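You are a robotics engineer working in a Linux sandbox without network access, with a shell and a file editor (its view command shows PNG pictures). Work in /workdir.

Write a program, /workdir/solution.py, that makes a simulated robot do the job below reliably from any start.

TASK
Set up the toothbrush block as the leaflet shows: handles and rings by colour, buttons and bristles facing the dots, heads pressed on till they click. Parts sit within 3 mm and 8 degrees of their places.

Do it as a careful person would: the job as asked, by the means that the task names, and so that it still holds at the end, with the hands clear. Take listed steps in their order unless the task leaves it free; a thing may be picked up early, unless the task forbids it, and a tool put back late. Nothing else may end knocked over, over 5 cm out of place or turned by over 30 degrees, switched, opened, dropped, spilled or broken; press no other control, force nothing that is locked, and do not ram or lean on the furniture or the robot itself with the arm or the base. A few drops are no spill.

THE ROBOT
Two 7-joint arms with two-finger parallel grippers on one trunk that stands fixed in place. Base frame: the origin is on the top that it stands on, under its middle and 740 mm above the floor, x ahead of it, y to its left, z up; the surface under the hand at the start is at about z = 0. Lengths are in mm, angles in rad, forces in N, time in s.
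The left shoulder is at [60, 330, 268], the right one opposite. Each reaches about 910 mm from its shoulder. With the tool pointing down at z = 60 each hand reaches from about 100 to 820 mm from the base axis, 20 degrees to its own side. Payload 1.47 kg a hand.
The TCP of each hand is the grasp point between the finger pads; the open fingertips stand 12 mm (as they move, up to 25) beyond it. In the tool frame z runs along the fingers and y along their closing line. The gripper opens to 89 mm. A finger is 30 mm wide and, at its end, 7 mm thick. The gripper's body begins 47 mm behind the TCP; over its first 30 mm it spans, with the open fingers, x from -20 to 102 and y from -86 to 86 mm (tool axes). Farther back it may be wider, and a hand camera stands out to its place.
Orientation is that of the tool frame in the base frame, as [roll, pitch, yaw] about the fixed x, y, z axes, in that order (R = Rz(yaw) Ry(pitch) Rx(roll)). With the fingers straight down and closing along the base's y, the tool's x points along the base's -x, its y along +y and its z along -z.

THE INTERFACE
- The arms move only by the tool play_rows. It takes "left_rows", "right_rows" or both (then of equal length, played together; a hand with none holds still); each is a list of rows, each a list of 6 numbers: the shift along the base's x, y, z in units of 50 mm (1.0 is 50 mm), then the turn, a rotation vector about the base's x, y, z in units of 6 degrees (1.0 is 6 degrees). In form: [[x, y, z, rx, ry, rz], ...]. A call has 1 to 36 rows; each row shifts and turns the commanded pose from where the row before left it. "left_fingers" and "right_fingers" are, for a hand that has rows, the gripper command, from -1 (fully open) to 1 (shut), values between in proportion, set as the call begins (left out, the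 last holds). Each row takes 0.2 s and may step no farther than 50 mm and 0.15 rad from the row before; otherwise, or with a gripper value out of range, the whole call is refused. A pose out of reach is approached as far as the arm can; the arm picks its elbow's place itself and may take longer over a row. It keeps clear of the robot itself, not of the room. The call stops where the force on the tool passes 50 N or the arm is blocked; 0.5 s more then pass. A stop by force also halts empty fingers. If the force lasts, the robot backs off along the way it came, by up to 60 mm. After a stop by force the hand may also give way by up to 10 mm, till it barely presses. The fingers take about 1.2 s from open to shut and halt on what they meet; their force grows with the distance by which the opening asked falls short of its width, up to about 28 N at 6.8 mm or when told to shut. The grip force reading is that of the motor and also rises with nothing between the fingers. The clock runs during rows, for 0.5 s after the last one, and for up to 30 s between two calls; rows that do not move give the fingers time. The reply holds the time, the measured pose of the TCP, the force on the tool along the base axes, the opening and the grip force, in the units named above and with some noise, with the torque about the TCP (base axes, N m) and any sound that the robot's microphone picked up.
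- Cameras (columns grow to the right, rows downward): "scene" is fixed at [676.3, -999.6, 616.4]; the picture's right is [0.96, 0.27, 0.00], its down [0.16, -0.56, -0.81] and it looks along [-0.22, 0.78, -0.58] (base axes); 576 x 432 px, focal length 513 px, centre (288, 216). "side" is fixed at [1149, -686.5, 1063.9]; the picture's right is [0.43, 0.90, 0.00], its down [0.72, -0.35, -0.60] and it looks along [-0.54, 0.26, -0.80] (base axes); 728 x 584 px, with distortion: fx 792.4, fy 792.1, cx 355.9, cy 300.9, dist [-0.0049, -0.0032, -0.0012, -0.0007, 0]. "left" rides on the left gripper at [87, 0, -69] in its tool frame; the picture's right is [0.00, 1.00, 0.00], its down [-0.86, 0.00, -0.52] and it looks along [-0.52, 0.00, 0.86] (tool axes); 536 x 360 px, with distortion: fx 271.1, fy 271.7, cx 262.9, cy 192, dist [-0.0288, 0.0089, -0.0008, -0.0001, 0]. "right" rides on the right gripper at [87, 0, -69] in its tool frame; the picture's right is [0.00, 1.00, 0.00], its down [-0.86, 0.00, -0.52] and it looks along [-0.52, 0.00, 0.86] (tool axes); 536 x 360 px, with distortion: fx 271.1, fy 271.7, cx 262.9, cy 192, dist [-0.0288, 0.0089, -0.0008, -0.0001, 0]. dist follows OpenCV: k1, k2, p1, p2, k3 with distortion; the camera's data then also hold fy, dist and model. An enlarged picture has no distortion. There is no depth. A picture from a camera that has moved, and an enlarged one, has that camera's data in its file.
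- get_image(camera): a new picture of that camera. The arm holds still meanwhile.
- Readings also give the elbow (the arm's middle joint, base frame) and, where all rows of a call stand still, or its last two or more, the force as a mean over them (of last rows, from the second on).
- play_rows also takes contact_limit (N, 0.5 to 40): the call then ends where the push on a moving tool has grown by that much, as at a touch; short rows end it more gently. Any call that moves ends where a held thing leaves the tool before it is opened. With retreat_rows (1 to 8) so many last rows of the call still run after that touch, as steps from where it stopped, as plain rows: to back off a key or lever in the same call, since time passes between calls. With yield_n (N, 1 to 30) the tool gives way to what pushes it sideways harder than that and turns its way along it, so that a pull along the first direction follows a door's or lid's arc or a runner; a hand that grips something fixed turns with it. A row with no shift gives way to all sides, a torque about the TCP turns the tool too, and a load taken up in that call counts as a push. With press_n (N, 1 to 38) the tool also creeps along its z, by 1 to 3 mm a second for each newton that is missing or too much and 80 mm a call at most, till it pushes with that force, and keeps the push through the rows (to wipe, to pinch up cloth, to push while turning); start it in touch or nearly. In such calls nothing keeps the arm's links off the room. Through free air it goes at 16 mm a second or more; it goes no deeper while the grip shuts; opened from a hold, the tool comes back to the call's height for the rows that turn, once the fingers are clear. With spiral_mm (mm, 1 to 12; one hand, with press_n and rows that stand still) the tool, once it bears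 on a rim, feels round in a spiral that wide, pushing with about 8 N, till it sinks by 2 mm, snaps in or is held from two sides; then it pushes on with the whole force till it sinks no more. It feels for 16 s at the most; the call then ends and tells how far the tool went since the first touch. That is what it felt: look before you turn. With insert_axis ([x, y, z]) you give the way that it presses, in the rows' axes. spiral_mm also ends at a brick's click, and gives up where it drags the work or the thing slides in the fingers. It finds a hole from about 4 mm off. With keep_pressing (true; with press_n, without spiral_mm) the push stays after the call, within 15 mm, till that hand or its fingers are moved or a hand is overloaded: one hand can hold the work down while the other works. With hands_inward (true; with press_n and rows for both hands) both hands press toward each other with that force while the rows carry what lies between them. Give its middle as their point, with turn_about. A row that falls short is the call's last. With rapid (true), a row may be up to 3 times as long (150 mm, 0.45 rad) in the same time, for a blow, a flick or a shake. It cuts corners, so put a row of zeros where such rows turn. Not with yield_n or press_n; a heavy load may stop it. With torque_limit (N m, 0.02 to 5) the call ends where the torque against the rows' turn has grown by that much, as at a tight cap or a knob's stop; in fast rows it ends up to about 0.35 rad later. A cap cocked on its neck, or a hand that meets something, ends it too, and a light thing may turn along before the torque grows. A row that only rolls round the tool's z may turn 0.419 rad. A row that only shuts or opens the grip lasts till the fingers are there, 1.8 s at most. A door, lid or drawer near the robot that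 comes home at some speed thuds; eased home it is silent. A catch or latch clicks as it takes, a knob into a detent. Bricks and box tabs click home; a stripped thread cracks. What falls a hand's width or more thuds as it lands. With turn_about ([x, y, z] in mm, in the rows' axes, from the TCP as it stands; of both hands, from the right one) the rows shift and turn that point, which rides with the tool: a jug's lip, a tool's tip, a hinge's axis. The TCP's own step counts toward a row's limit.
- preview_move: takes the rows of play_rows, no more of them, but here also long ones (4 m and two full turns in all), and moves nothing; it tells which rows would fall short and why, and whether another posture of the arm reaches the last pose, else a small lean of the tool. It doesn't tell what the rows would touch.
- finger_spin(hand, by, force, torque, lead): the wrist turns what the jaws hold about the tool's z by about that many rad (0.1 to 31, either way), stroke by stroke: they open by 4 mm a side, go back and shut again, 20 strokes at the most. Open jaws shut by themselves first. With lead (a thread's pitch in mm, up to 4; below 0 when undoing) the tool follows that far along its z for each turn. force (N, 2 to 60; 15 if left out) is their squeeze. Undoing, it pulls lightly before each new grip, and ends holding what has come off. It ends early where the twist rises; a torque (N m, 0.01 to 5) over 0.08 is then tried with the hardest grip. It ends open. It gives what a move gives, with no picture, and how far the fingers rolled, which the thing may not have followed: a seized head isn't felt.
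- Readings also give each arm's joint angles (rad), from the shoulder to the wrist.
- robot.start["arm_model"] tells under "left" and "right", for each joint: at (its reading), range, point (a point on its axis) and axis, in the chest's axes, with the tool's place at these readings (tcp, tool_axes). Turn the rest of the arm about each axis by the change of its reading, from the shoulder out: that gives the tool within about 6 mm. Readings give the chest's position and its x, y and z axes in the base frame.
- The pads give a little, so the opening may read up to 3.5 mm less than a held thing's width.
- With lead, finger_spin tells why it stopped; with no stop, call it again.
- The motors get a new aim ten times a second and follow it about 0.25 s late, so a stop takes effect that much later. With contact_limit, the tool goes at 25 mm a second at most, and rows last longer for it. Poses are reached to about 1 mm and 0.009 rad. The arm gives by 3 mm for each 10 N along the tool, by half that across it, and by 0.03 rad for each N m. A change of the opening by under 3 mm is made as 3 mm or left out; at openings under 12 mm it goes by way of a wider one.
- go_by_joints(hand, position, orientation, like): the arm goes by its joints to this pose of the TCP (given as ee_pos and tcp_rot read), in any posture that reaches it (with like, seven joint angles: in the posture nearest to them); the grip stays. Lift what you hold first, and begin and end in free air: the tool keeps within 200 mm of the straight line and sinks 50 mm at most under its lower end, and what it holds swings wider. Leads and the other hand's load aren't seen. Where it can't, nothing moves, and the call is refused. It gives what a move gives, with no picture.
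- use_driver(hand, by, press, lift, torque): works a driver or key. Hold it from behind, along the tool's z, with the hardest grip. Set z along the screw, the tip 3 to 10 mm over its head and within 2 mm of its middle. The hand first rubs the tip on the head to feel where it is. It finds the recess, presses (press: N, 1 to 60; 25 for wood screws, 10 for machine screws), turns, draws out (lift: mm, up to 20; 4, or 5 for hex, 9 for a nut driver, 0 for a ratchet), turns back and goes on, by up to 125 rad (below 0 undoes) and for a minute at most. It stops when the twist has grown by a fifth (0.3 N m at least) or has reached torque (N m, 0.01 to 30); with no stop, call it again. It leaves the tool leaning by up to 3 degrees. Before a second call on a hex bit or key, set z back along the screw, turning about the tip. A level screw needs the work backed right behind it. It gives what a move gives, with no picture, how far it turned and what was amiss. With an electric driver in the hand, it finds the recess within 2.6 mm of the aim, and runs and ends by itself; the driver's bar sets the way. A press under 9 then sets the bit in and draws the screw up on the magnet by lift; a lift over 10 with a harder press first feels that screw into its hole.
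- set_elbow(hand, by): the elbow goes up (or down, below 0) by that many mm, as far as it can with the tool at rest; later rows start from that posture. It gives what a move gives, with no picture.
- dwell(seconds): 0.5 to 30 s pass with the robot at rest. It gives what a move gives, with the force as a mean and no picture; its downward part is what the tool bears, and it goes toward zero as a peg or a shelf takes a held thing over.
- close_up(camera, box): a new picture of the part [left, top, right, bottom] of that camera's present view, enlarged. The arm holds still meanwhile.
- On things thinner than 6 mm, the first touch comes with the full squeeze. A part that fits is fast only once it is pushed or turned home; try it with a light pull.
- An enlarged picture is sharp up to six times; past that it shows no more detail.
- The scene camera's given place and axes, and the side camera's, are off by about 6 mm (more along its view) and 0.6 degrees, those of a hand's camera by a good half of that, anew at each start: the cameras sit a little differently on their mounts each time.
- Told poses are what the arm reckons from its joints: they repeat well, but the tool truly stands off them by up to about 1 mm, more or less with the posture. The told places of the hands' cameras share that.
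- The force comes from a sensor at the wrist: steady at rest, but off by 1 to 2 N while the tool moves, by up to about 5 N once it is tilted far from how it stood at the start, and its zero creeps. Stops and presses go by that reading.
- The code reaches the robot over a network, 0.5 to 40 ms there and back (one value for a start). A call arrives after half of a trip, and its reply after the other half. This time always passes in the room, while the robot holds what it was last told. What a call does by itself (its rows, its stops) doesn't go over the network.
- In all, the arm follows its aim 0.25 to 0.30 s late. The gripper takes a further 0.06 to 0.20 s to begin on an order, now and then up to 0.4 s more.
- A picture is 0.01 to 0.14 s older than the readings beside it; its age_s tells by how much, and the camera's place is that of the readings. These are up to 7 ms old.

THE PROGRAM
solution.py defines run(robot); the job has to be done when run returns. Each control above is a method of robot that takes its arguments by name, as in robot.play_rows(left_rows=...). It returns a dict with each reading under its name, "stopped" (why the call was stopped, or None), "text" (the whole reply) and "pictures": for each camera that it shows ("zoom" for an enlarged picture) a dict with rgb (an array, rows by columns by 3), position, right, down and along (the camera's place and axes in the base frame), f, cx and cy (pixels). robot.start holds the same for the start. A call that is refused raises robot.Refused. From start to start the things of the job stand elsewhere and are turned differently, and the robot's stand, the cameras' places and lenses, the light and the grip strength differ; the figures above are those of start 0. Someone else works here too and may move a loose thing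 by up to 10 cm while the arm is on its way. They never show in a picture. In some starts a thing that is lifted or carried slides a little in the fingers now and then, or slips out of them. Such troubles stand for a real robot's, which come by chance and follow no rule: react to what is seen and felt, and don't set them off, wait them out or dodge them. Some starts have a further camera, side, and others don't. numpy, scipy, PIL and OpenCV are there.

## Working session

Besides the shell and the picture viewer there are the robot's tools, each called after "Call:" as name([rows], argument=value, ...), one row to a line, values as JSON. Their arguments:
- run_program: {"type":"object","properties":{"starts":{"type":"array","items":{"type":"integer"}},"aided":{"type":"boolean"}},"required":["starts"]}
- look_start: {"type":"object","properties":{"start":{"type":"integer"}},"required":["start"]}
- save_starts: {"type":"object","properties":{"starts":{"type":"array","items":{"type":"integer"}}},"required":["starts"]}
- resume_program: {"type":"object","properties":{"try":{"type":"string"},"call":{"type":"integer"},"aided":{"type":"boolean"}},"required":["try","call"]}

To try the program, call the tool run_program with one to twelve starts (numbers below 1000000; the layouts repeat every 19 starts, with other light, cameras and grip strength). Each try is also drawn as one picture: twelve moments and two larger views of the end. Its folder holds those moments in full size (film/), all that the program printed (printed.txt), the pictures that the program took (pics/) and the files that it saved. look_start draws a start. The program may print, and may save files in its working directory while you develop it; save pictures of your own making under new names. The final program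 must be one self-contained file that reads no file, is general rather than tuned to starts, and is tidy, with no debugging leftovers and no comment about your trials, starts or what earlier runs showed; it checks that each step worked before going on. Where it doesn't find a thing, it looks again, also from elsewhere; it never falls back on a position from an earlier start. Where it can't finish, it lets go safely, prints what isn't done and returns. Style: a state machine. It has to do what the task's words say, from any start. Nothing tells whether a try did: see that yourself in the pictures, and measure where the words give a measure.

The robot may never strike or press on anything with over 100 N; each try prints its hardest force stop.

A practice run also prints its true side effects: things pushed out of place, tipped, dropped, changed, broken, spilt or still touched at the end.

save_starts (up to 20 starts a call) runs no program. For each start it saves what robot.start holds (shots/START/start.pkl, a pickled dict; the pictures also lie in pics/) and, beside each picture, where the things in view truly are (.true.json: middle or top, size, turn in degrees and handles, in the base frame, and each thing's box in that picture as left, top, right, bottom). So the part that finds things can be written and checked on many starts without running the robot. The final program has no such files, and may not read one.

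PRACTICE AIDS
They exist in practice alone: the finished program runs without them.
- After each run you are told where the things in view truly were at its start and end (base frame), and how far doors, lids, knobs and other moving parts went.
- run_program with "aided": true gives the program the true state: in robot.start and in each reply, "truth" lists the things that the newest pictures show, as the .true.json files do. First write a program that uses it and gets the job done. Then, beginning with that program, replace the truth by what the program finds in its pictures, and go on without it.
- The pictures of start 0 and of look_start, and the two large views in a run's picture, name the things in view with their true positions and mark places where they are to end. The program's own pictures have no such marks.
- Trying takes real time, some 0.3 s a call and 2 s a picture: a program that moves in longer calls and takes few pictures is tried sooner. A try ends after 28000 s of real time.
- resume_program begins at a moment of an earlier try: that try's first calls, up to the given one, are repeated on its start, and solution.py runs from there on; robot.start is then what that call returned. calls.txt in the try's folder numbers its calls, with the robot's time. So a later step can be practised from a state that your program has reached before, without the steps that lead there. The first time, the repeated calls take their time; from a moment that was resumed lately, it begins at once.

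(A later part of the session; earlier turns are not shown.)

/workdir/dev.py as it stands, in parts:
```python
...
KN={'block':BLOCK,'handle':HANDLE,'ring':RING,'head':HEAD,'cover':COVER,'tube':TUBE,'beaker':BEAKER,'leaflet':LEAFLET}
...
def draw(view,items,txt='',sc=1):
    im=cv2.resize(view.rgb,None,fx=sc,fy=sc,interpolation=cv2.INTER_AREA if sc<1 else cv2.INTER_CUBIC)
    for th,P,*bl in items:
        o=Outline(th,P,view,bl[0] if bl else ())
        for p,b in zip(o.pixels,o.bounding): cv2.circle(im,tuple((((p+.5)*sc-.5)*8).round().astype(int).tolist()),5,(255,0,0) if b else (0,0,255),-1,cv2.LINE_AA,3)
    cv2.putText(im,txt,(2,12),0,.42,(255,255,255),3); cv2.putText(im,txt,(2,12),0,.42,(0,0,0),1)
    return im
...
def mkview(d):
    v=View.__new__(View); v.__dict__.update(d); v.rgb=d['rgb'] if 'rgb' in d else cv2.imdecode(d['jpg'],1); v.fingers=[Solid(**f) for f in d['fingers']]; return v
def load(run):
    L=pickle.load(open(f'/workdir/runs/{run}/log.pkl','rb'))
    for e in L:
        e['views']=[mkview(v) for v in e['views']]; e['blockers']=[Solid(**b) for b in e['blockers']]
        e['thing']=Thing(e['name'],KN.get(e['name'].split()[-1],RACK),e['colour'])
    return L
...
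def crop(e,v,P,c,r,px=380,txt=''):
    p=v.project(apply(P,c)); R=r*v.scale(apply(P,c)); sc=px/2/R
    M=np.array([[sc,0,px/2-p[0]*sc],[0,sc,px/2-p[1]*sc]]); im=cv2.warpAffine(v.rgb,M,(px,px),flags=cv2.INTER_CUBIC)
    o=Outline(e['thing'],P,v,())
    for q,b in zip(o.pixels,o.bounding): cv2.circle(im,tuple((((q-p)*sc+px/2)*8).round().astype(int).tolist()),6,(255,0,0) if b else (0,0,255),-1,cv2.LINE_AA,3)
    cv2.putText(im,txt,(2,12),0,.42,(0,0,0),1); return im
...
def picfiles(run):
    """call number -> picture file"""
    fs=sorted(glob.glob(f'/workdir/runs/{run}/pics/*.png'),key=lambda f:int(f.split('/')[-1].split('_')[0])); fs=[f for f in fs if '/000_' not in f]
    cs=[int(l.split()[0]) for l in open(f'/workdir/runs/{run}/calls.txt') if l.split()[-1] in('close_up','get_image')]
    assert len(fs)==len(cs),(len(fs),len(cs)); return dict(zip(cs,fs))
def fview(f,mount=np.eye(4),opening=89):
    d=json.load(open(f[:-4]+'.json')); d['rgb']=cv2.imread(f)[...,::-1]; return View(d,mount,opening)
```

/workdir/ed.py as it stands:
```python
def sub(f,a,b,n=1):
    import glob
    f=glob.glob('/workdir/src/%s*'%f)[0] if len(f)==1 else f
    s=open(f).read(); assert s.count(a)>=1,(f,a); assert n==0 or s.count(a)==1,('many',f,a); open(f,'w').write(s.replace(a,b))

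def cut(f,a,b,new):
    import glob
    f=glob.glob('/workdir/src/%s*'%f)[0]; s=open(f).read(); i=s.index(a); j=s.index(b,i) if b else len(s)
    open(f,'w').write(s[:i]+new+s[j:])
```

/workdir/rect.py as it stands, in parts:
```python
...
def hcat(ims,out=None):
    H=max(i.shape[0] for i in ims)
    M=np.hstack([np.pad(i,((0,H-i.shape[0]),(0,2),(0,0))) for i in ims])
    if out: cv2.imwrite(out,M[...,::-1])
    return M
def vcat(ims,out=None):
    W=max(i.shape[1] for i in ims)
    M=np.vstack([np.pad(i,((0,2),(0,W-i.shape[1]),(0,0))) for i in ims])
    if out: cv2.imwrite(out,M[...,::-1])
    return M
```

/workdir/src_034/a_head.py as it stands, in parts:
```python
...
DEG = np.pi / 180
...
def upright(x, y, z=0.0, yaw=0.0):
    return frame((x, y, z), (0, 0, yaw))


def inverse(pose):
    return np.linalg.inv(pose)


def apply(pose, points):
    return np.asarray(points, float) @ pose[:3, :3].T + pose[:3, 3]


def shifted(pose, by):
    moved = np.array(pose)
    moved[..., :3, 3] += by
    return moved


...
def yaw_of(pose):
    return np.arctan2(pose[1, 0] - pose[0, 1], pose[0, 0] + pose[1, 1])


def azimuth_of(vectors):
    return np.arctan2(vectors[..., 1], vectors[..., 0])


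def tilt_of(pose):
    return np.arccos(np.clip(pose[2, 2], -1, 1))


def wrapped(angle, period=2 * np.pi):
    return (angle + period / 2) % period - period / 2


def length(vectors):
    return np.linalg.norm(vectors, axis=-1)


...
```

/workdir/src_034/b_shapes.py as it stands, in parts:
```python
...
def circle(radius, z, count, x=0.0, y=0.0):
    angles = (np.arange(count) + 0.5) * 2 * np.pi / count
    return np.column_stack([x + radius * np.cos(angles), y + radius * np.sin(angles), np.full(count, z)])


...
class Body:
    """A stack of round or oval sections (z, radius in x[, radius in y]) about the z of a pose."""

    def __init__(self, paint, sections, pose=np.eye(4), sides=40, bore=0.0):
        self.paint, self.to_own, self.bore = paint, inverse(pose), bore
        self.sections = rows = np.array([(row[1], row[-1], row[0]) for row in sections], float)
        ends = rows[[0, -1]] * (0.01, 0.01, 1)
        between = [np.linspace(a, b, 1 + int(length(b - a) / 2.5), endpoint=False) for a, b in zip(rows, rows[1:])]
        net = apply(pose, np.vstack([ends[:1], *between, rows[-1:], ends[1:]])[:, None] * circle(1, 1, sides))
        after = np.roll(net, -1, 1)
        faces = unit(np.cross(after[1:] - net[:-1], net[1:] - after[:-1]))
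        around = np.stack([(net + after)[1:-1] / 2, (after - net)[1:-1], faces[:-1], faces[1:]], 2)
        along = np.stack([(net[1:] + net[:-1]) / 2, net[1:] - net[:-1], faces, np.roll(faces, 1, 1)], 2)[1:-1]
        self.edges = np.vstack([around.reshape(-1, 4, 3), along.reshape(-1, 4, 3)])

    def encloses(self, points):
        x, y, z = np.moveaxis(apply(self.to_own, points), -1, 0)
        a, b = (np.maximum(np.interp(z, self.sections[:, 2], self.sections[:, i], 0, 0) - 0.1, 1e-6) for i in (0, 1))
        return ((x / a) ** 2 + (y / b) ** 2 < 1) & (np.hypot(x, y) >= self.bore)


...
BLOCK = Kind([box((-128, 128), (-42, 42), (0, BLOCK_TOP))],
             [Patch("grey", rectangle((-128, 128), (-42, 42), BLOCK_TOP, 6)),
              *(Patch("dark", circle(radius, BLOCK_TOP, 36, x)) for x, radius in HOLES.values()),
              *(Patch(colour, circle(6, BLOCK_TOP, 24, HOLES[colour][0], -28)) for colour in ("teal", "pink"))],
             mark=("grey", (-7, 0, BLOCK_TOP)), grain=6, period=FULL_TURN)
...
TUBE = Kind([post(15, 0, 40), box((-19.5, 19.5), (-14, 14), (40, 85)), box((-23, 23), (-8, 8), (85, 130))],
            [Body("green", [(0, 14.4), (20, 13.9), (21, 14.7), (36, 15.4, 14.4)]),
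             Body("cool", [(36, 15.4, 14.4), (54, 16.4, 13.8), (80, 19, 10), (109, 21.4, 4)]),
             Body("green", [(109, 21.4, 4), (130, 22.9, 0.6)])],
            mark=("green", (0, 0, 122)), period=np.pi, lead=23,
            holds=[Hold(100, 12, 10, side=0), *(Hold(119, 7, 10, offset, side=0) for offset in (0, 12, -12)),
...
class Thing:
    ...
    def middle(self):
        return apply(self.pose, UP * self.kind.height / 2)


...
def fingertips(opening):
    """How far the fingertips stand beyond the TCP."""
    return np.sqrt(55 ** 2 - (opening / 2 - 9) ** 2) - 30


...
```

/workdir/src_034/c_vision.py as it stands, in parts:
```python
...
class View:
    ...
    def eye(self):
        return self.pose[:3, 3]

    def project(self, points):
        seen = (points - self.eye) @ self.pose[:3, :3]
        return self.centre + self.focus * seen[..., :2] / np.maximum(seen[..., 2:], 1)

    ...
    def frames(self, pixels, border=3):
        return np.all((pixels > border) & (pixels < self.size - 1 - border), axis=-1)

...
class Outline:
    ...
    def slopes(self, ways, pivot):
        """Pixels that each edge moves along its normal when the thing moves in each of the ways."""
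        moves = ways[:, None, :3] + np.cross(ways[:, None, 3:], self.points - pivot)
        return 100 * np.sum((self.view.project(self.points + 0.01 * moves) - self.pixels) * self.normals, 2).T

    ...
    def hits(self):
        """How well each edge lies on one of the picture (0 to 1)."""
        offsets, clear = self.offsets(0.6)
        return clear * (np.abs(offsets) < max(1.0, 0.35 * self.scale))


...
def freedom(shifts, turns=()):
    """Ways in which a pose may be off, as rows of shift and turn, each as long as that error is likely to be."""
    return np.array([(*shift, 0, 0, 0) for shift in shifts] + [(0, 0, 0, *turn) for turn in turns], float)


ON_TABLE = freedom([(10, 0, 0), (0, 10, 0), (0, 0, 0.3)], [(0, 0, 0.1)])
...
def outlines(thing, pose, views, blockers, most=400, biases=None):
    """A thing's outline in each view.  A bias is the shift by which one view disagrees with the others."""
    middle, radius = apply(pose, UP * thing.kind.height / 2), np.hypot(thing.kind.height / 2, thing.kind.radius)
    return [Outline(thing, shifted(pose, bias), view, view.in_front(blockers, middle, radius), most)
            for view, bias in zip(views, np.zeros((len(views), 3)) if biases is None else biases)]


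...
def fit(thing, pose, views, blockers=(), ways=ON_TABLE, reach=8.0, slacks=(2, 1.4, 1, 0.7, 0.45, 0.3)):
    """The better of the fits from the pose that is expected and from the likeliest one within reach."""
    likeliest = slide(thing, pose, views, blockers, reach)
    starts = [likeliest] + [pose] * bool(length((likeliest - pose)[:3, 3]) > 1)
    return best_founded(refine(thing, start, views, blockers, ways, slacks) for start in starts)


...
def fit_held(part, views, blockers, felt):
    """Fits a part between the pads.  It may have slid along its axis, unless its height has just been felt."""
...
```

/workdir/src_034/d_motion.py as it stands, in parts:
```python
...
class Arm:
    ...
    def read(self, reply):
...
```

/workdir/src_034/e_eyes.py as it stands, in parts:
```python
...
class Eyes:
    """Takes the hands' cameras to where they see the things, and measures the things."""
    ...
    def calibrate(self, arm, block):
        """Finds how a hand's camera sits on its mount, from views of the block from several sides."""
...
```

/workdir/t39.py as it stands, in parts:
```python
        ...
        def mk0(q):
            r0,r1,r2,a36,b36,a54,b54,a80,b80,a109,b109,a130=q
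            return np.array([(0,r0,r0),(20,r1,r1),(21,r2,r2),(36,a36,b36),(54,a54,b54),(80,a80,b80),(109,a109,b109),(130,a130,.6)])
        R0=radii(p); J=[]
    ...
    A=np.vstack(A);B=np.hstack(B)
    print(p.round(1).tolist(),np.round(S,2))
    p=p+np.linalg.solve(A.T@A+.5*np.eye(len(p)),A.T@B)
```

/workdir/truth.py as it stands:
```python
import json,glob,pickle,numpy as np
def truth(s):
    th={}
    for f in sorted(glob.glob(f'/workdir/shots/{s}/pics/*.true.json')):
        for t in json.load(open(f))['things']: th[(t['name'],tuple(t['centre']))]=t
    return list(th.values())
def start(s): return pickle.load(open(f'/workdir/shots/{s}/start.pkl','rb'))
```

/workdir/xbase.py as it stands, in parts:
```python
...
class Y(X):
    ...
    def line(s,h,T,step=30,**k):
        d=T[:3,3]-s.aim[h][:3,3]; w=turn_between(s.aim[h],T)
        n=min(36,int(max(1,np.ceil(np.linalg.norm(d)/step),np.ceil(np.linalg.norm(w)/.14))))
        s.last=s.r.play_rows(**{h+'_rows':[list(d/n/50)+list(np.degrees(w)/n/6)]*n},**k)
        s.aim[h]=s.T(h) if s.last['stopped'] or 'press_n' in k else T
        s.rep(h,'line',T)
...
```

View /workdir/pics/m.png

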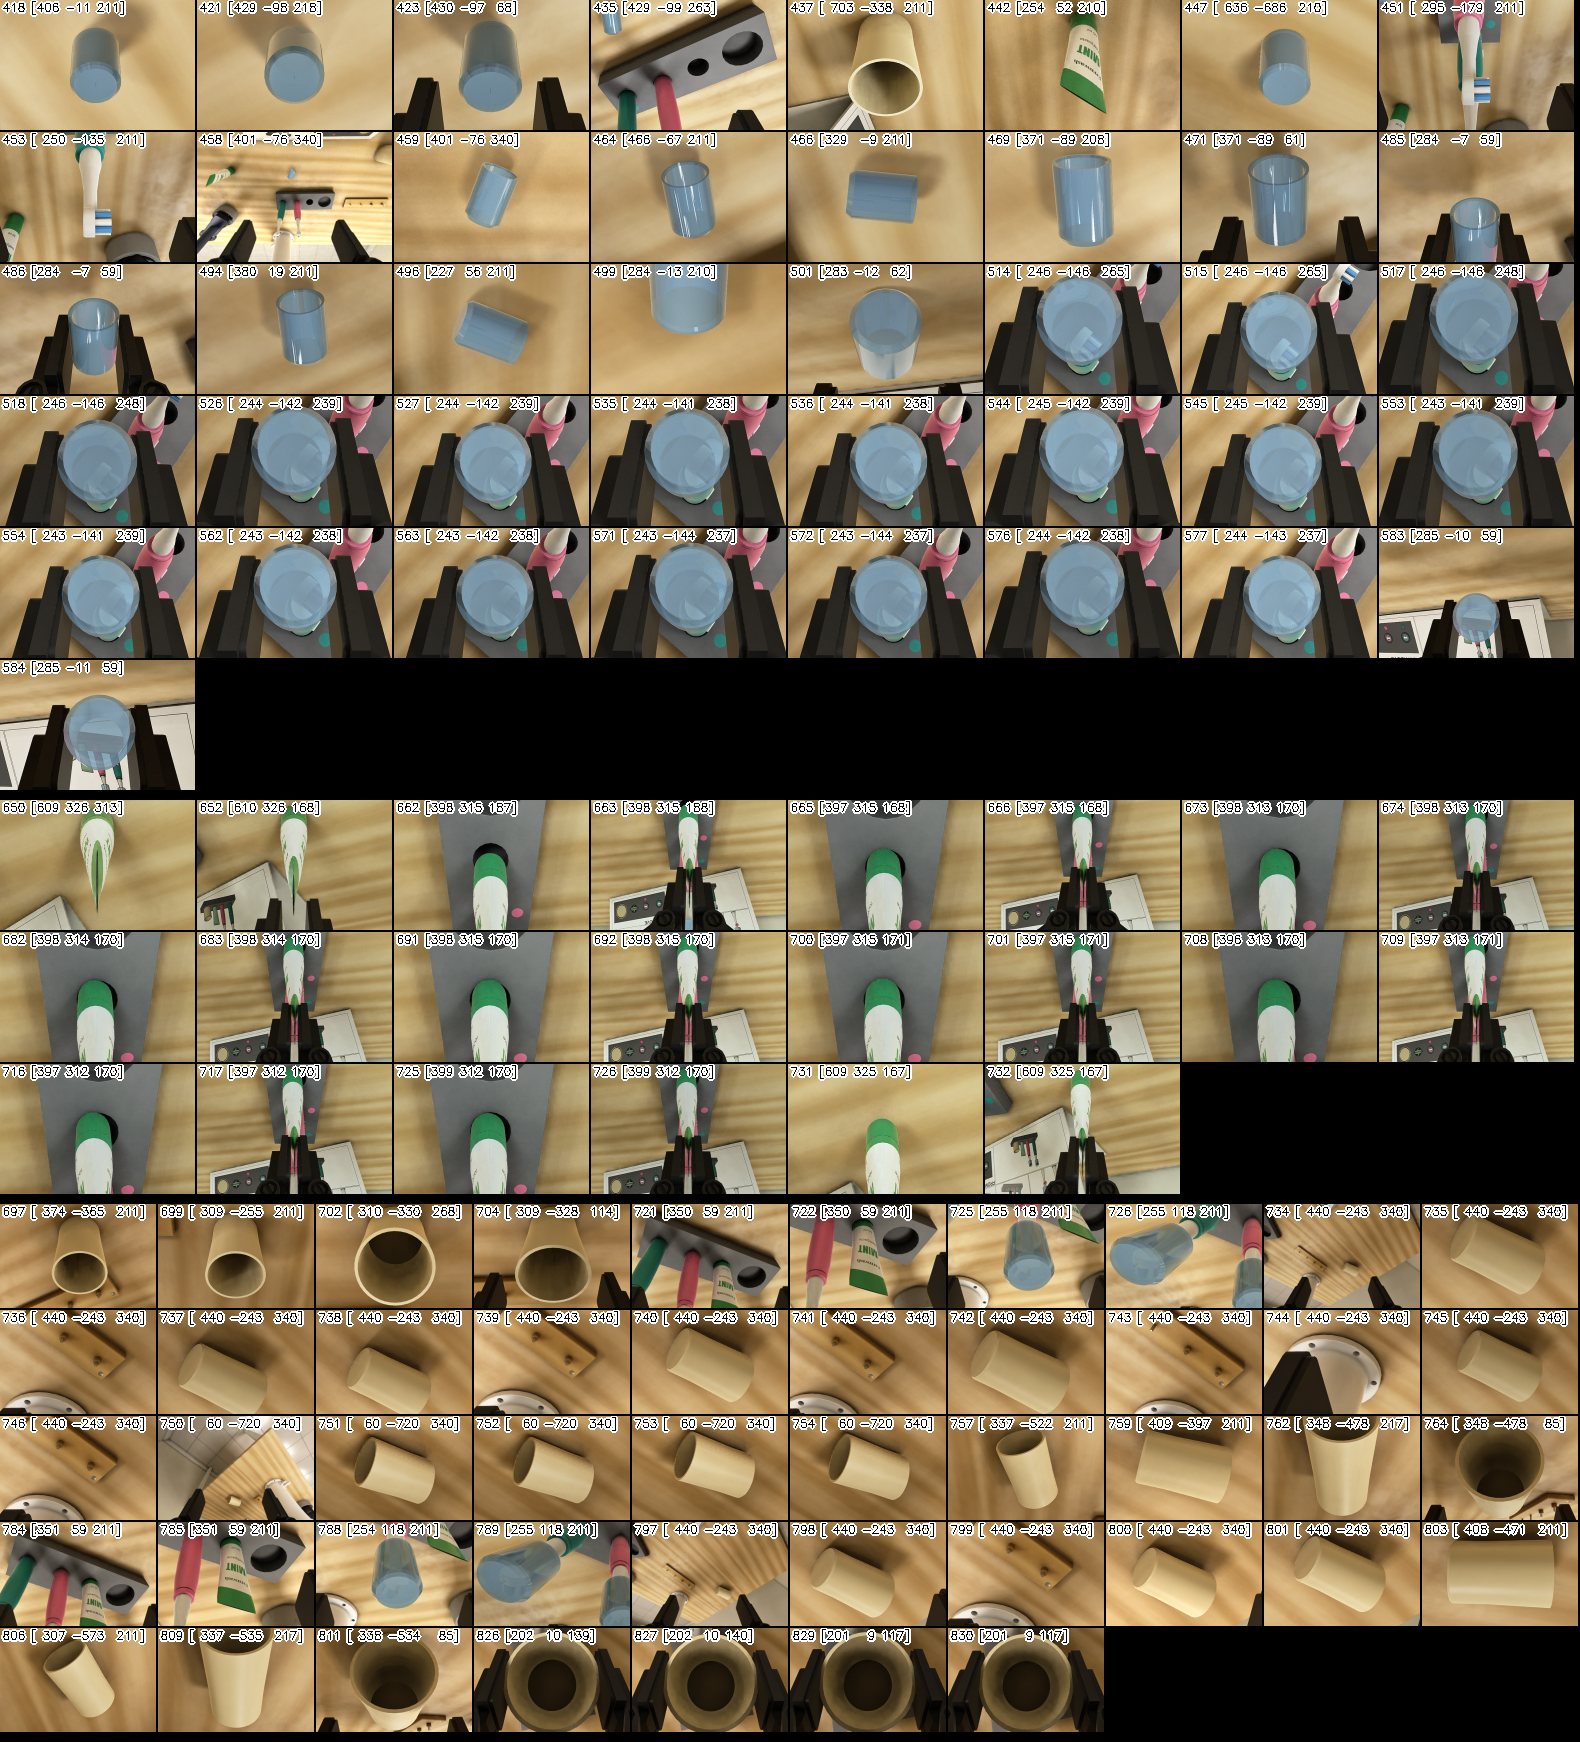

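```bash
cd /workdir && cat > t41.py <<'EOF'
from dev import *
def mount_of(run,bp,calls):
    P=picfiles(run); it=iter(calls)
    class A: mount=np.eye(4)
    class R:
        def solids(s,*a): return []
    e=Eyes(None,R()); e.face=lambda *a,**k:None; e.zoom=lambda *a:fview(P[next(it)])
    b=Thing('block',BLOCK,pose=upright(bp[0],bp[1],0,bp[2]*DEG)); a=A(); e.calibrate(a,b); return a.mount,b,P
out=[]
for run,bp,cal,name,hold,yaw,prs in [('035_start107',(352,-176,-110),(10,12,14,16),'teal handle',0,0,[(101,102),(104,105),(113,114),(142,143),(296,297)]),
   ('035_start117',(319,182,-112),(10,12,14,16),'pink handle',0,0,[(129,130),(132,133),(141,142),(164,165),(269,270)]),
   ('035_start110',(412,294,125),(10,12,14,16),'tube',1,0,[(662,663),(665,666),(673,674),(708,709),(779,780)])]:
    m,b,P=mount_of(run,bp,cal); print(m[:3,3].round(1))
    k=KN[name.split()[-1]]; h=k.holds[hold]
    for pr in prs:
        vs=[fview(P[c],m,h.width) for c in pr]; T=vs[0].tool
        c=apply(T,(0,0,fingertips(h.width)-h.depth))
        print(run,pr,'lean %.0f'%(180-tilt_of(T)/DEG))
        out.append((name,upright(*c[:2],c[2]-h.height,yaw_of(b.pose)),[v.__dict__|{'fingers':[f.__dict__ for f in v.fingers]} for v in vs],pr))
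pickle.dump(out,open('o41.pkl','wb'))
EOF
python3 t41.py; cat > t42.py <<'EOF'
from dev import *
for name,pose,vs,pr in pickle.load(open('o41.pkl','rb')):
    vs=[mkview(v) for v in vs]; part=Thing(name,KN[name.split()[-1]],name.split()[0],pose=pose)
    (ahead, across, _), axis = vs[0].tool[:3, :3].T, pose[:3, 2]
    ways = freedom([3*axis, across], [0.01 * across, (0.03 if name=='tube' else 0.003) * ahead, 0.004 * axis]); o=[]
    for slip in range(-30,7,3):
        seen=fit(part,shifted(pose,slip*axis),vs,(),ways,0)
        lines = outlines(part, seen.pose, vs, ())
        telling = np.hstack([np.abs(line.slopes(ways[:1], 0)[:, 0]) / line.scale for line in lines])
        o.append('%.0f:%.2f'%((seen.pose-pose)[2,3],np.hstack([line.hits() for line in lines]) @ telling / max(telling.sum(), 1)+.5*seen.worth))
    f=fit_held(part,vs,(),False)
    print(name,pr,*o,'=>',(f.pose-pose)[:3,3].round(1),'%.1f'%(tilt_of(f.pose)/DEG))
EOF
python3 t42.py
```

```text
[-3.4 -1.6  6.5]
035_start107 (101, 102) lean 0
035_start107 (104, 105) lean 0
035_start107 (113, 114) lean 0
035_start107 (142, 143) lean 0
035_start107 (296, 297) lean 0
[ 0.8  3.  -4.8]
035_start117 (129, 130) lean 12
035_start117 (132, 133) lean 12
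035_start117 (141, 142) lean 12
035_start117 (164, 165) lean 12
035_start117 (269, 270) lean 12
[-0.6  0.1  0.2]
035_start110 (662, 663) lean 12
035_start110 (665, 666) lean 12
035_start110 (673, 674) lean 12
035_start110 (708, 709) lean 12
035_start110 (779, 780) lean 24
teal handle (101, 102) -29:1.16 -26:1.20 -24:1.52 -22:1.13 -20:1.02 -18:0.98 -13:0.97 -10:0.80 -7:0.85 -4:0.91 -0:0.81 2:0.89 6:0.79 => [ 0.1 -0.2  2.3] 0.1
teal handle (104, 105) -30:0.84 -27:0.86 -24:1.42 -21:0.94 -17:0.91 -14:0.84 -10:0.99 -8:1.07 -7:0.96 -5:0.91 -2:0.96 -0:0.97 2:1.04 => [ 0.9 -0.6  2.1] 0.8
teal handle (113, 114) -30:0.87 -28:0.97 -24:1.39 -21:0.96 -16:0.86 -14:0.86 -12:1.01 -10:0.94 -8:0.95 -4:1.00 -2:0.96 -0:1.07 5:0.85 => [ 0.8 -0.5 -0.1] 0.7
teal handle (142, 143) -29:0.85 -27:0.94 -23:1.07 -22:1.03 -20:0.88 -18:0.91 -14:0.84 -11:0.88 -10:0.84 -5:0.90 -1:0.87 2:0.80 5:0.91 => [ 0.3 -0.3 -0.9] 0.3
teal handle (296, 297) -29:0.74 -28:0.75 -25:0.71 -23:0.67 -18:0.75 -15:0.79 -13:0.80 -10:0.91 -3:0.93 -1:0.99 1:1.43 2:1.09 4:1.00 => [-0.  -0.4  0.5] 0.3
pink handle (129, 130) -29:0.78 -27:0.75 -25:0.76 -23:0.75 -18:0.84 -14:0.80 -11:0.87 -6:0.93 -4:0.97 -2:1.05 1:1.19 2:1.53 4:1.12 => [ 0.7 -0.   1.7] 0.3
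pink handle (132, 133) -29:0.78 -26:0.67 -22:0.81 -21:0.82 -16:0.82 -13:0.96 -12:0.95 -9:0.83 -4:0.98 -2:0.98 1:1.15 2:1.56 4:1.08 => [ 0.6 -0.   1.7] 0.3
pink handle (141, 142) -29:0.87 -25:0.89 -23:1.12 -20:1.19 -18:1.04 -14:0.92 -10:0.95 -8:0.95 -6:0.95 -3:0.97 -1:1.03 1:0.98 2:0.93 => [ 0.  -0.5 -1.1] 0.3
pink handle (164, 165) -29:0.96 -26:1.02 -23:1.06 -20:1.14 -19:0.92 -17:1.08 -14:0.96 -10:0.97 -8:0.94 -6:0.91 -3:0.91 1:0.90 1:0.93 => [ 0.1 -2.1  1.3] 1.5
pink handle (269, 270) -29:0.80 -27:0.82 -25:0.86 -21:0.88 -18:0.89 -16:0.88 -12:0.85 -9:0.90 -3:0.89 -0:1.08 1:1.17 2:1.11 3:1.05 => [-0.3  0.   0.9] 0.1
tube (662, 663) -28:0.73 -27:0.74 -26:0.75 -21:0.63 -18:0.71 -16:0.82 -14:0.84 -8:0.65 -5:0.79 -4:0.74 -3:0.66 2:0.48 7:0.49 => [-0.1  0.2 -3.9] 0.2
tube (665, 666) -29:0.69 -27:0.73 -26:0.71 -20:0.64 -17:0.83 -16:0.84 -13:0.69 -8:0.68 -6:0.87 -5:0.75 -3:0.66 2:0.56 6:0.52 => [-0.2  0.1 -4.1] 0.2
tube (673, 674) -30:0.66 -28:0.65 -22:0.69 -20:0.79 -19:0.83 -17:0.75 -12:0.65 -9:0.71 -8:0.69 -4:0.61 -3:0.53 3:0.41 6:0.49 => [-0.1  0.1 -3.9] 0.2
tube (708, 709) -31:0.65 -27:0.62 -22:0.74 -20:0.80 -19:0.81 -16:0.72 -11:0.70 -10:0.74 -10:0.71 -4:0.61 -3:0.58 3:0.47 6:0.45 => [ -0.2  -0.1 -10.1] 0.0
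tube (779, 780) -29:0.78 -26:0.77 -25:0.75 -21:0.71 -17:0.67 -14:0.77 -11:0.76 -7:0.78 -4:0.76 -2:0.85 1:0.86 3:0.96 6:1.09 => [-0.2  0.3  5.5] 0.3
```

```bash
cd /workdir && cat > t42.py <<'EOF'
from dev import *
ims=[]
for name,pose,vs,pr in pickle.load(open('o41.pkl','rb')):
    if pr[0] not in (662,779,673): continue
    vs=[mkview(v) for v in vs]; part=Thing(name,KN[name.split()[-1]],name.split()[0],pose=pose)
    (ahead, across, _), axis = vs[0].tool[:3, :3].T, pose[:3, 2]
    ways = freedom([3*axis, across], [0.03 * across, 0.03 * ahead, 0.004 * axis]); o=[]
    ways[2:4,:3]=np.cross(ways[2:4,3:],part.middle()-apply(vs[0].tool,(0,0,15)))
    for slip in range(-30,10,3):
        seen=fit(part,shifted(pose,slip*axis),vs,(),ways,0)
        lines = outlines(part, seen.pose, vs, ())
        telling = np.hstack([np.abs(line.slopes(ways[:1], 0)[:, 0]) / line.scale for line in lines])
        o.append((np.hstack([line.hits() for line in lines]) @ telling / max(telling.sum(), 1)+.5*seen.worth,seen))
    a,f=max(o,key=lambda x:x[0])
    print(pr,*['%.0f:%.2f'%((s.pose-pose)[2,3],x) for x,s in o],(f.pose-pose)[:3,3].round(1),tilt_of(f.pose)/DEG)
    ims+=[draw(v,[(part,f.pose)],'%.2f'%a,.97) for v in vs]
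vcat([hcat(ims[::2]),hcat(ims[1::2])],'pics/m.png')
EOF
python3 t42.py
```

```text
(662, 663) -28:0.73 -27:0.75 -26:0.74 -20:0.66 -18:0.73 -17:0.86 -14:0.81 -9:0.56 -5:0.64 -4:0.85 -3:0.71 2:0.54 6:0.56 8:0.53 [  0.   -1.6 -16.7] 0.7436812013186821
(673, 674) -28:0.67 -27:0.68 -23:0.75 -21:0.84 -20:0.86 -17:0.74 -11:0.64 -7:0.71 -5:0.78 -4:0.71 -3:0.52 3:0.51 6:0.49 9:0.45 [ -0.6  -2.2 -20.1] 1.0019851869665644
(779, 780) -29:0.78 -26:0.76 -25:0.76 -21:0.70 -17:0.67 -14:0.74 -11:0.78 -8:0.81 -4:0.78 -1:0.88 1:0.92 3:1.05 5:1.02 7:0.95 [-0.4  1.   2.6] 0.5035675724576102
```

View /workdir/pics/m.png

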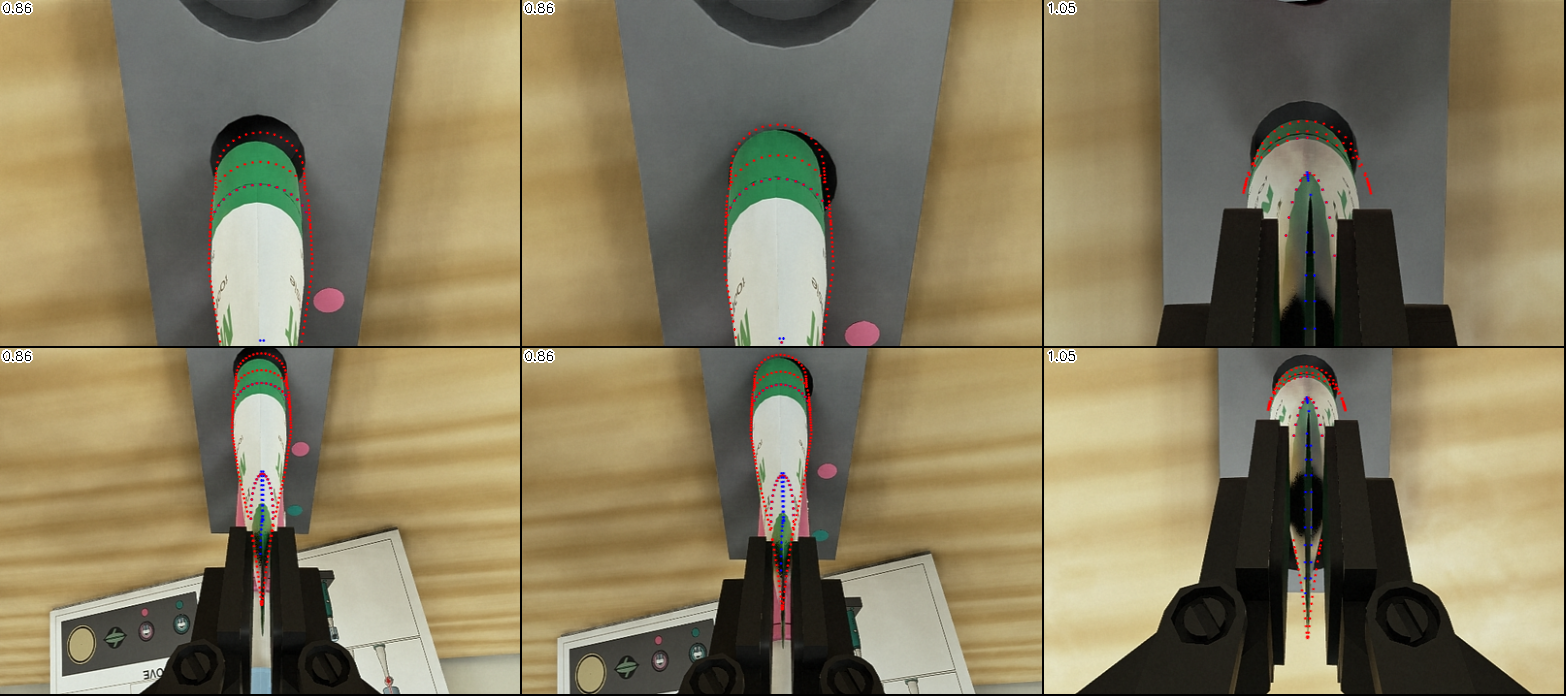

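```bash
cd /workdir && cat > e.py <<'EOF'
from ed import *
sub('b','"""A stack of round or oval sections (z, radius in x[, radius in y]) about the z of a pose."""','"""A stack of round sections (z, radius) or flattened ones (z, half width, radius) about the z of a pose."""')
sub('b','''        net = apply(pose, np.vstack([ends[:1], *between, rows[-1:], ends[1:]])[:, None] * circle(1, 1, sides))
''','''        half, radius, z = np.vstack([ends[:1], *between, rows[-1:], ends[1:]]).T[..., None]
        cosines, sines, ones = circle(1, 1, sides).T
        y = np.sign(sines) * np.sqrt(radius ** 2 - np.maximum(half * np.abs(cosines) - half + radius, 0) ** 2)
        net = apply(pose, np.dstack([half * cosines, y, z * ones]))
''')
sub('b','''        a, b = (np.maximum(np.interp(z, self.sections[:, 2], self.sections[:, i], 0, 0) - 0.1, 1e-6) for i in (0, 1))
        return ((x / a) ** 2 + (y / b) ** 2 < 1) & (np.hypot(x, y) >= self.bore)
''','''        half, radius = (np.interp(z, self.sections[:, 2], self.sections[:, i], 0, 0) for i in (0, 1))
        out = np.hypot(np.maximum(np.abs(x) - half + radius, 0), y)
        return (out < radius - 0.1) & (out >= self.bore)
''')
EOF
python3 e.py; sed -i 's/^p=np.array.*/p=np.array([14.2,14.1,14.8,15.0,14.5,16.4,12.3,18.7,8.4,21.2,3.9,23.])/' t39.py; sed -i 's/    p=p+np.linalg.solve.*/&; p[4]=min(p[3],p[4])/' t39.py; python3 t39.py
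```

```text
[14.2, 14.1, 14.8, 15.0, 14.5, 16.4, 12.3, 18.7, 8.4, 21.2, 3.9, 23.0] [0.7  0.69 0.77 0.7  0.71 0.68 0.76 0.71 0.73 0.7  0.65 0.73 0.69 0.74
 0.7  0.74]
[14.3, 14.0, 14.8, 15.2, 14.4, 16.1, 12.6, 18.6, 7.9, 21.0, 3.7, 23.0] [0.72 0.71 0.79 0.72 0.79 0.74 0.77 0.75 0.76 0.71 0.7  0.78 0.72 0.77
 0.72 0.75]
[14.3, 13.9, 14.7, 15.2, 14.3, 16.1, 12.9, 18.6, 7.6, 20.9, 3.6, 22.9] [0.72 0.73 0.78 0.71 0.79 0.75 0.79 0.78 0.8  0.73 0.71 0.79 0.74 0.77
 0.74 0.8 ]
[14.3, 14.0, 14.7, 15.1, 14.2, 16.1, 13.0, 18.6, 7.3, 20.9, 3.5, 22.8] [0.71 0.74 0.77 0.71 0.81 0.76 0.8  0.78 0.81 0.77 0.73 0.81 0.77 0.76
 0.73 0.8 ]
[14.3, 14.0, 14.7, 15.1, 14.2, 16.1, 13.0, 18.6, 7.1, 20.8, 3.4, 22.7] [0.7  0.74 0.75 0.7  0.81 0.77 0.81 0.77 0.81 0.79 0.73 0.8  0.78 0.74
 0.74 0.8 ]
[14.3, 14.0, 14.7, 15.1, 14.2, 16.1, 13.1, 18.6, 6.9, 20.8, 3.4, 22.7] [0.7  0.75 0.77 0.7  0.81 0.76 0.81 0.77 0.82 0.79 0.72 0.8  0.78 0.74
 0.73 0.8 ]
```

```bash
cd /workdir && cat > t43.py <<'EOF'
from dev import *
exec(open('t41.py').read().split('out=[]')[0].split('\n',1)[1])
S={106:((287,-203,152),(125,122,-117)),108:((332,-217,-44),(213,92,-175)),110:((412,294,125),(611,323,116)),111:((428,-243,-47),(248,-41,-173)),113:((290,-219,4),(126,23,143)),114:((425,-259,-46),(442,-113,-166)),116:((343,-192,180),(188,-105,91))}
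D=[]
for s,(bp,tp) in S.items():
    m,b,P=mount_of('035_start%d'%s,bp,(10,12,14,16)); pose=upright(*tp[:2],0,tp[2]*DEG); o=[]
    for c,f in P.items():
        if 'zoom' not in f: continue
        v=fview(f,m,89); px=v.project(apply(pose,TUBE.corners))
        if v.frames(px).mean()>.7 and np.ptp(px,axis=0).max()>170:
            if length((v.tool-pose)[:2,3])<25: v=fview(f,m,20)
            if v.tool[2,3]<200 and length((v.tool-pose)[:2,3])<25 and c>700: continue
            seen=fit(Thing('tube',TUBE),pose,[v],(),ON_TABLE,3)
            if seen.painted>.5:
                o.append('%d:%.0f %.2f'%(c,wrapped(azimuth_of(apply(inverse(pose),v.eye)),np.pi)/DEG,seen.sharp))
                D.append((pose,[{k:x for k,x in v.__dict__.items() if k not in('tones','paints')}|{'fingers':[f.__dict__ for f in v.fingers]}],[],None))
    print(s,*o,sep=' | ')
pickle.dump(D,open('o43.pkl','wb'))
EOF
python3 t43.py
```

```text
106 | 32:72 0.62 | 443:41 0.51 | 445:-48 0.54 | 448:-1 0.54 | 450:-1 0.50
108 | 20:-34 0.35 | 22:-34 0.36 | 161:24 0.40 | 442:-50 0.41 | 601:-50 0.44 | 718:40 0.45 | 721:-35 0.47 | 725:-1 0.46
110 | 20:-64 0.53 | 22:-64 0.53 | 277:79 0.69 | 324:-79 0.56 | 425:79 0.63 | 493:90 0.88 | 645:49 0.59 | 647:-56 0.60 | 650:-0 0.42 | 652:-1 0.44 | 752:79 0.67 | 761:-41 0.43 | 763:-39 0.47 | 766:-4 0.45
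111 | 21:81 0.78 | 93:-44 0.90 | 212:-59 0.68 | 375:-43 0.60 | 376:-43 0.63 | 379:-43 0.62 | 412:-46 0.68 | 413:-46 0.73 | 416:-46 0.66 | 434:-53 0.65 | 436:-52 0.55 | 439:-0 0.44 | 441:-1 0.40
113 | 37:16 0.53 | 436:-52 0.55 | 438:-38 0.51 | 441:-0 0.55 | 443:-1 0.49
114 | 19:-32 0.42 | 21:-32 0.41 | 309:77 0.85 | 427:75 0.79 | 430:-44 0.51 | 432:-44 0.49 | 435:-1 0.50 | 437:-1 0.43
116 | 20:66 0.75 | 21:66 0.73 | 139:-32 0.45 | 203:-47 0.59 | 341:-32 0.45 | 476:79 0.87 | 512:77 0.87 | 528:-47 0.51 | 530:-47 0.57 | 533:-2 0.41 | 535:-2 0.47
```

```bash
cd /workdir && cat > t44.py <<'EOF'
from dev import *
th=Thing('tube',TUBE); ims=[]
for pose,vs,_,_ in pickle.load(open('o43.pkl','rb')):
    v=mkview(vs[0]); az=wrapped(azimuth_of(apply(inverse(pose),v.eye)),np.pi)/DEG
    if abs(az)<25 and len(ims)<8:
        f=fit(th,pose,[v],(),ON_TABLE,3); ims.append(crop({'thing':th},v,f.pose,(0,0,80),48,390,'%.0f %.2f'%(az,f.sharp)))
vcat([hcat(ims[:4]),hcat(ims[4:])],'pics/m.png')
EOF
python3 - <<'EOF'
from ed import *
cut('b','[Body("green", [(0, 14.4)','            mark=("green"','''[Body("green", [(0, 14.3), (20, 14), (21, 14.7), (36, 15.1, 14.2)]),
             Body("cool", [(36, 15.1, 14.2), (54, 16.1, 12.8), (80, 18.6, 8.2), (109, 21, 3.6)]),
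             Body("green", [(109, 21, 3.6), (130, 22.9, 0.6)])],
''')
EOF
python3 t44.py
```

```text
(no output)
```

View /workdir/pics/m.png

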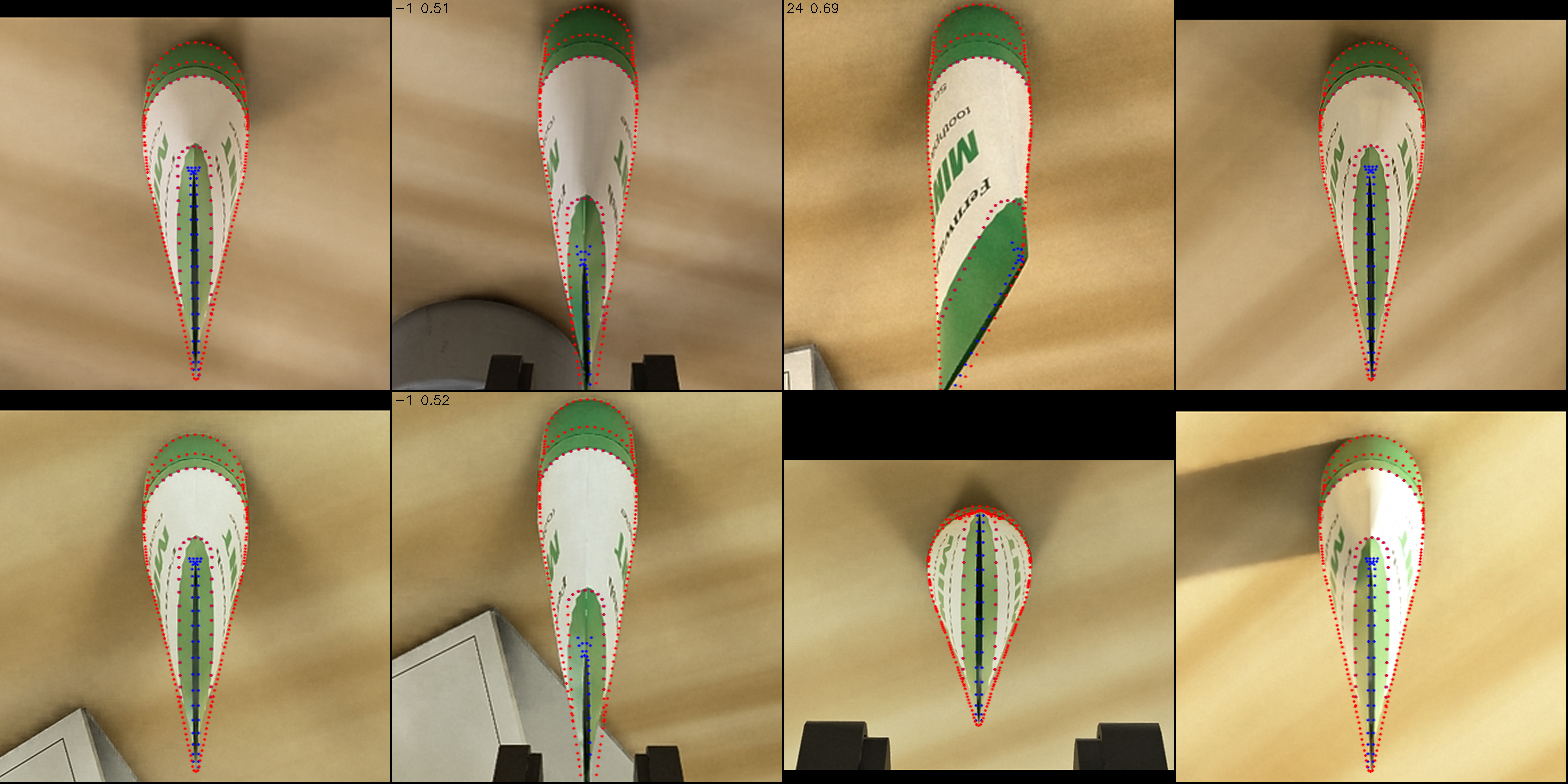

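```bash
cd /workdir && cp src_034/b_shapes.py src/ && sed -i "s/^C=pickle.load.*/C=pickle.load(open('o43.pkl','rb'))/; s/^p=np.array.*/p=np.array([14.2,14.1,14.8,15.0,14.3,16.4,12.6,18.7,8.6,21.2,3.8,23.])/; s/(20,r1)/(25,r1)/; s/(21,r2)/(26,r2)/; s/(20,r1,r1),(21,r2,r2)/(25,r1,r1),(26,r2,r2)/; s/np.round(S,2))/np.percentile(S,[0,10,50,90]).round(2))/" t39.py && python3 t39.py
```

```text
[14.2, 14.1, 14.8, 15.0, 14.3, 16.4, 12.6, 18.7, 8.6, 21.2, 3.8, 23.0] [0.18 0.54 0.71 0.87]
[14.3, 14.2, 14.8, 15.2, 14.4, 16.4, 13.1, 18.9, 8.8, 21.3, 4.0, 23.0] [0.21 0.65 0.78 0.9 ]
[14.4, 14.2, 14.7, 15.3, 14.5, 16.4, 13.4, 18.9, 9.1, 21.4, 4.1, 23.0] [0.54 0.73 0.82 0.91]
[14.4, 14.2, 14.7, 15.3, 14.5, 16.4, 13.5, 18.9, 9.4, 21.4, 4.1, 23.0] [0.54 0.73 0.83 0.91]
[14.4, 14.3, 14.6, 15.3, 14.5, 16.4, 13.5, 18.9, 9.6, 21.5, 4.1, 23.0] [0.56 0.74 0.83 0.91]
[14.4, 14.4, 14.6, 15.3, 14.5, 16.4, 13.5, 18.9, 9.6, 21.5, 4.1, 23.0] [0.57 0.73 0.83 0.92]
```

```bash
cd /workdir && python3 - <<'EOF'
from ed import *
cut('b','[Body("green", [(0, 14.4)','            mark=("green"','''[Body("green", [(0, 14.4), (25, 14.5), (36, 15.3, 14.5)]),
             Body("cool", [(36, 15.3, 14.5), (54, 16.4, 13.5), (80, 18.9, 9.6), (109, 21.5, 4.1)]),
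             Body("green", [(109, 21.5, 4.1), (130, 23, 0.6)])],
''')
EOF
cat > t42.py <<'EOF'
from dev import *
ims=[]
for name,pose,vs,pr in pickle.load(open('o41.pkl','rb')):
    if pr[0] not in (662,779,673,665,708): continue
    vs=[mkview(v) for v in vs]; best=[]
    for h in TUBE.holds[:4]:
        T=vs[0].tool; c=apply(T,(h.offset,0,fingertips(h.width)-h.depth)); P=upright(*c[:2],c[2]-h.height,yaw_of(pose))
        best.append((length(P[:2,3]-(399.5,312)),P,h))
    _,pose,h=min(best,key=lambda x:x[0])
    part=Thing(name,KN[name.split()[-1]],name.split()[0],pose=pose)
    (ahead, across, _), axis = vs[0].tool[:3, :3].T, pose[:3, 2]
    ways = freedom([3*axis, across], [0.01 * across, 0.02 * ahead, 0.004 * axis]); o=[]
    ways[2:4,:3]=np.cross(ways[2:4,3:],part.middle()-apply(vs[0].tool,(0,0,15)))
    for slip in range(-18,10,3):
        seen=fit(part,shifted(pose,slip*axis),vs,(),ways,0)
        lines = outlines(part, seen.pose, vs, ())
        telling = np.hstack([np.abs(line.slopes(ways[:1], 0)[:, 0]) / line.scale for line in lines])
        o.append((np.hstack([line.hits() for line in lines]) @ telling / max(telling.sum(), 1)+.5*seen.worth,seen))
    a,f=max(o,key=lambda x:x[0]); g=fit_held(part,vs,(),False)
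    print(pr,h.height,h.offset,pose[:3,3].round(1),*['%.0f:%.2f'%((s.pose-pose)[2,3],x) for x,s in o],f.pose[:3,3].round(1),'%.1f'%(tilt_of(f.pose)/DEG),'old',g.pose[:3,3].round(1))
    if pr[0] in (662,779,673): ims+=[draw(v,[(part,f.pose)],'%.2f'%a,.97) for v in vs[:1]]
vcat([hcat(ims)],'pics/m.png')
EOF
python3 t42.py
```

```text
(662, 663) 100 0 [399.4 312.8  72.9] -22:0.62 -16:0.41 -12:0.48 -9:0.44 -6:0.44 -3:0.44 0:0.45 5:0.43 7:0.50 10:0.58 [399.3 313.1  51.1] 0.2 old [399.4 312.8  73.3]
(665, 666) 100 0 [399.  312.2  53.3] -22:0.78 -16:0.53 -13:0.46 -9:0.42 -4:0.53 -2:0.48 -0:0.51 4:0.39 6:0.46 9:0.59 [398.4 312.5  30.9] 0.4 old [399.  312.3  52.8]
(673, 674) 119 0 [399.3 310.1  36.9] -19:0.92 -17:0.80 -11:0.69 -9:0.82 -8:0.74 -5:0.62 -3:0.55 2:0.46 6:0.42 10:0.47 [398.4 309.2  18.2] 0.5 old [399.3 310.2  27.9]
(708, 709) 119 0 [398.2 310.3  37.1] -19:0.89 -16:0.82 -11:0.83 -10:0.86 -10:0.85 -3:0.59 -3:0.57 1:0.45 6:0.46 10:0.52 [396.8 309.5  18. ] 0.7 old [398.  310.2  26.8]
(779, 780) 119 0 [398.  310.4  54.1] -19:0.75 -14:0.72 -11:0.75 -8:0.92 -3:0.92 -1:0.99 1:1.04 3:1.12 5:1.08 7:0.94 [397.9 311.   57.1] 0.3 old [397.9 310.6  59.6]
```

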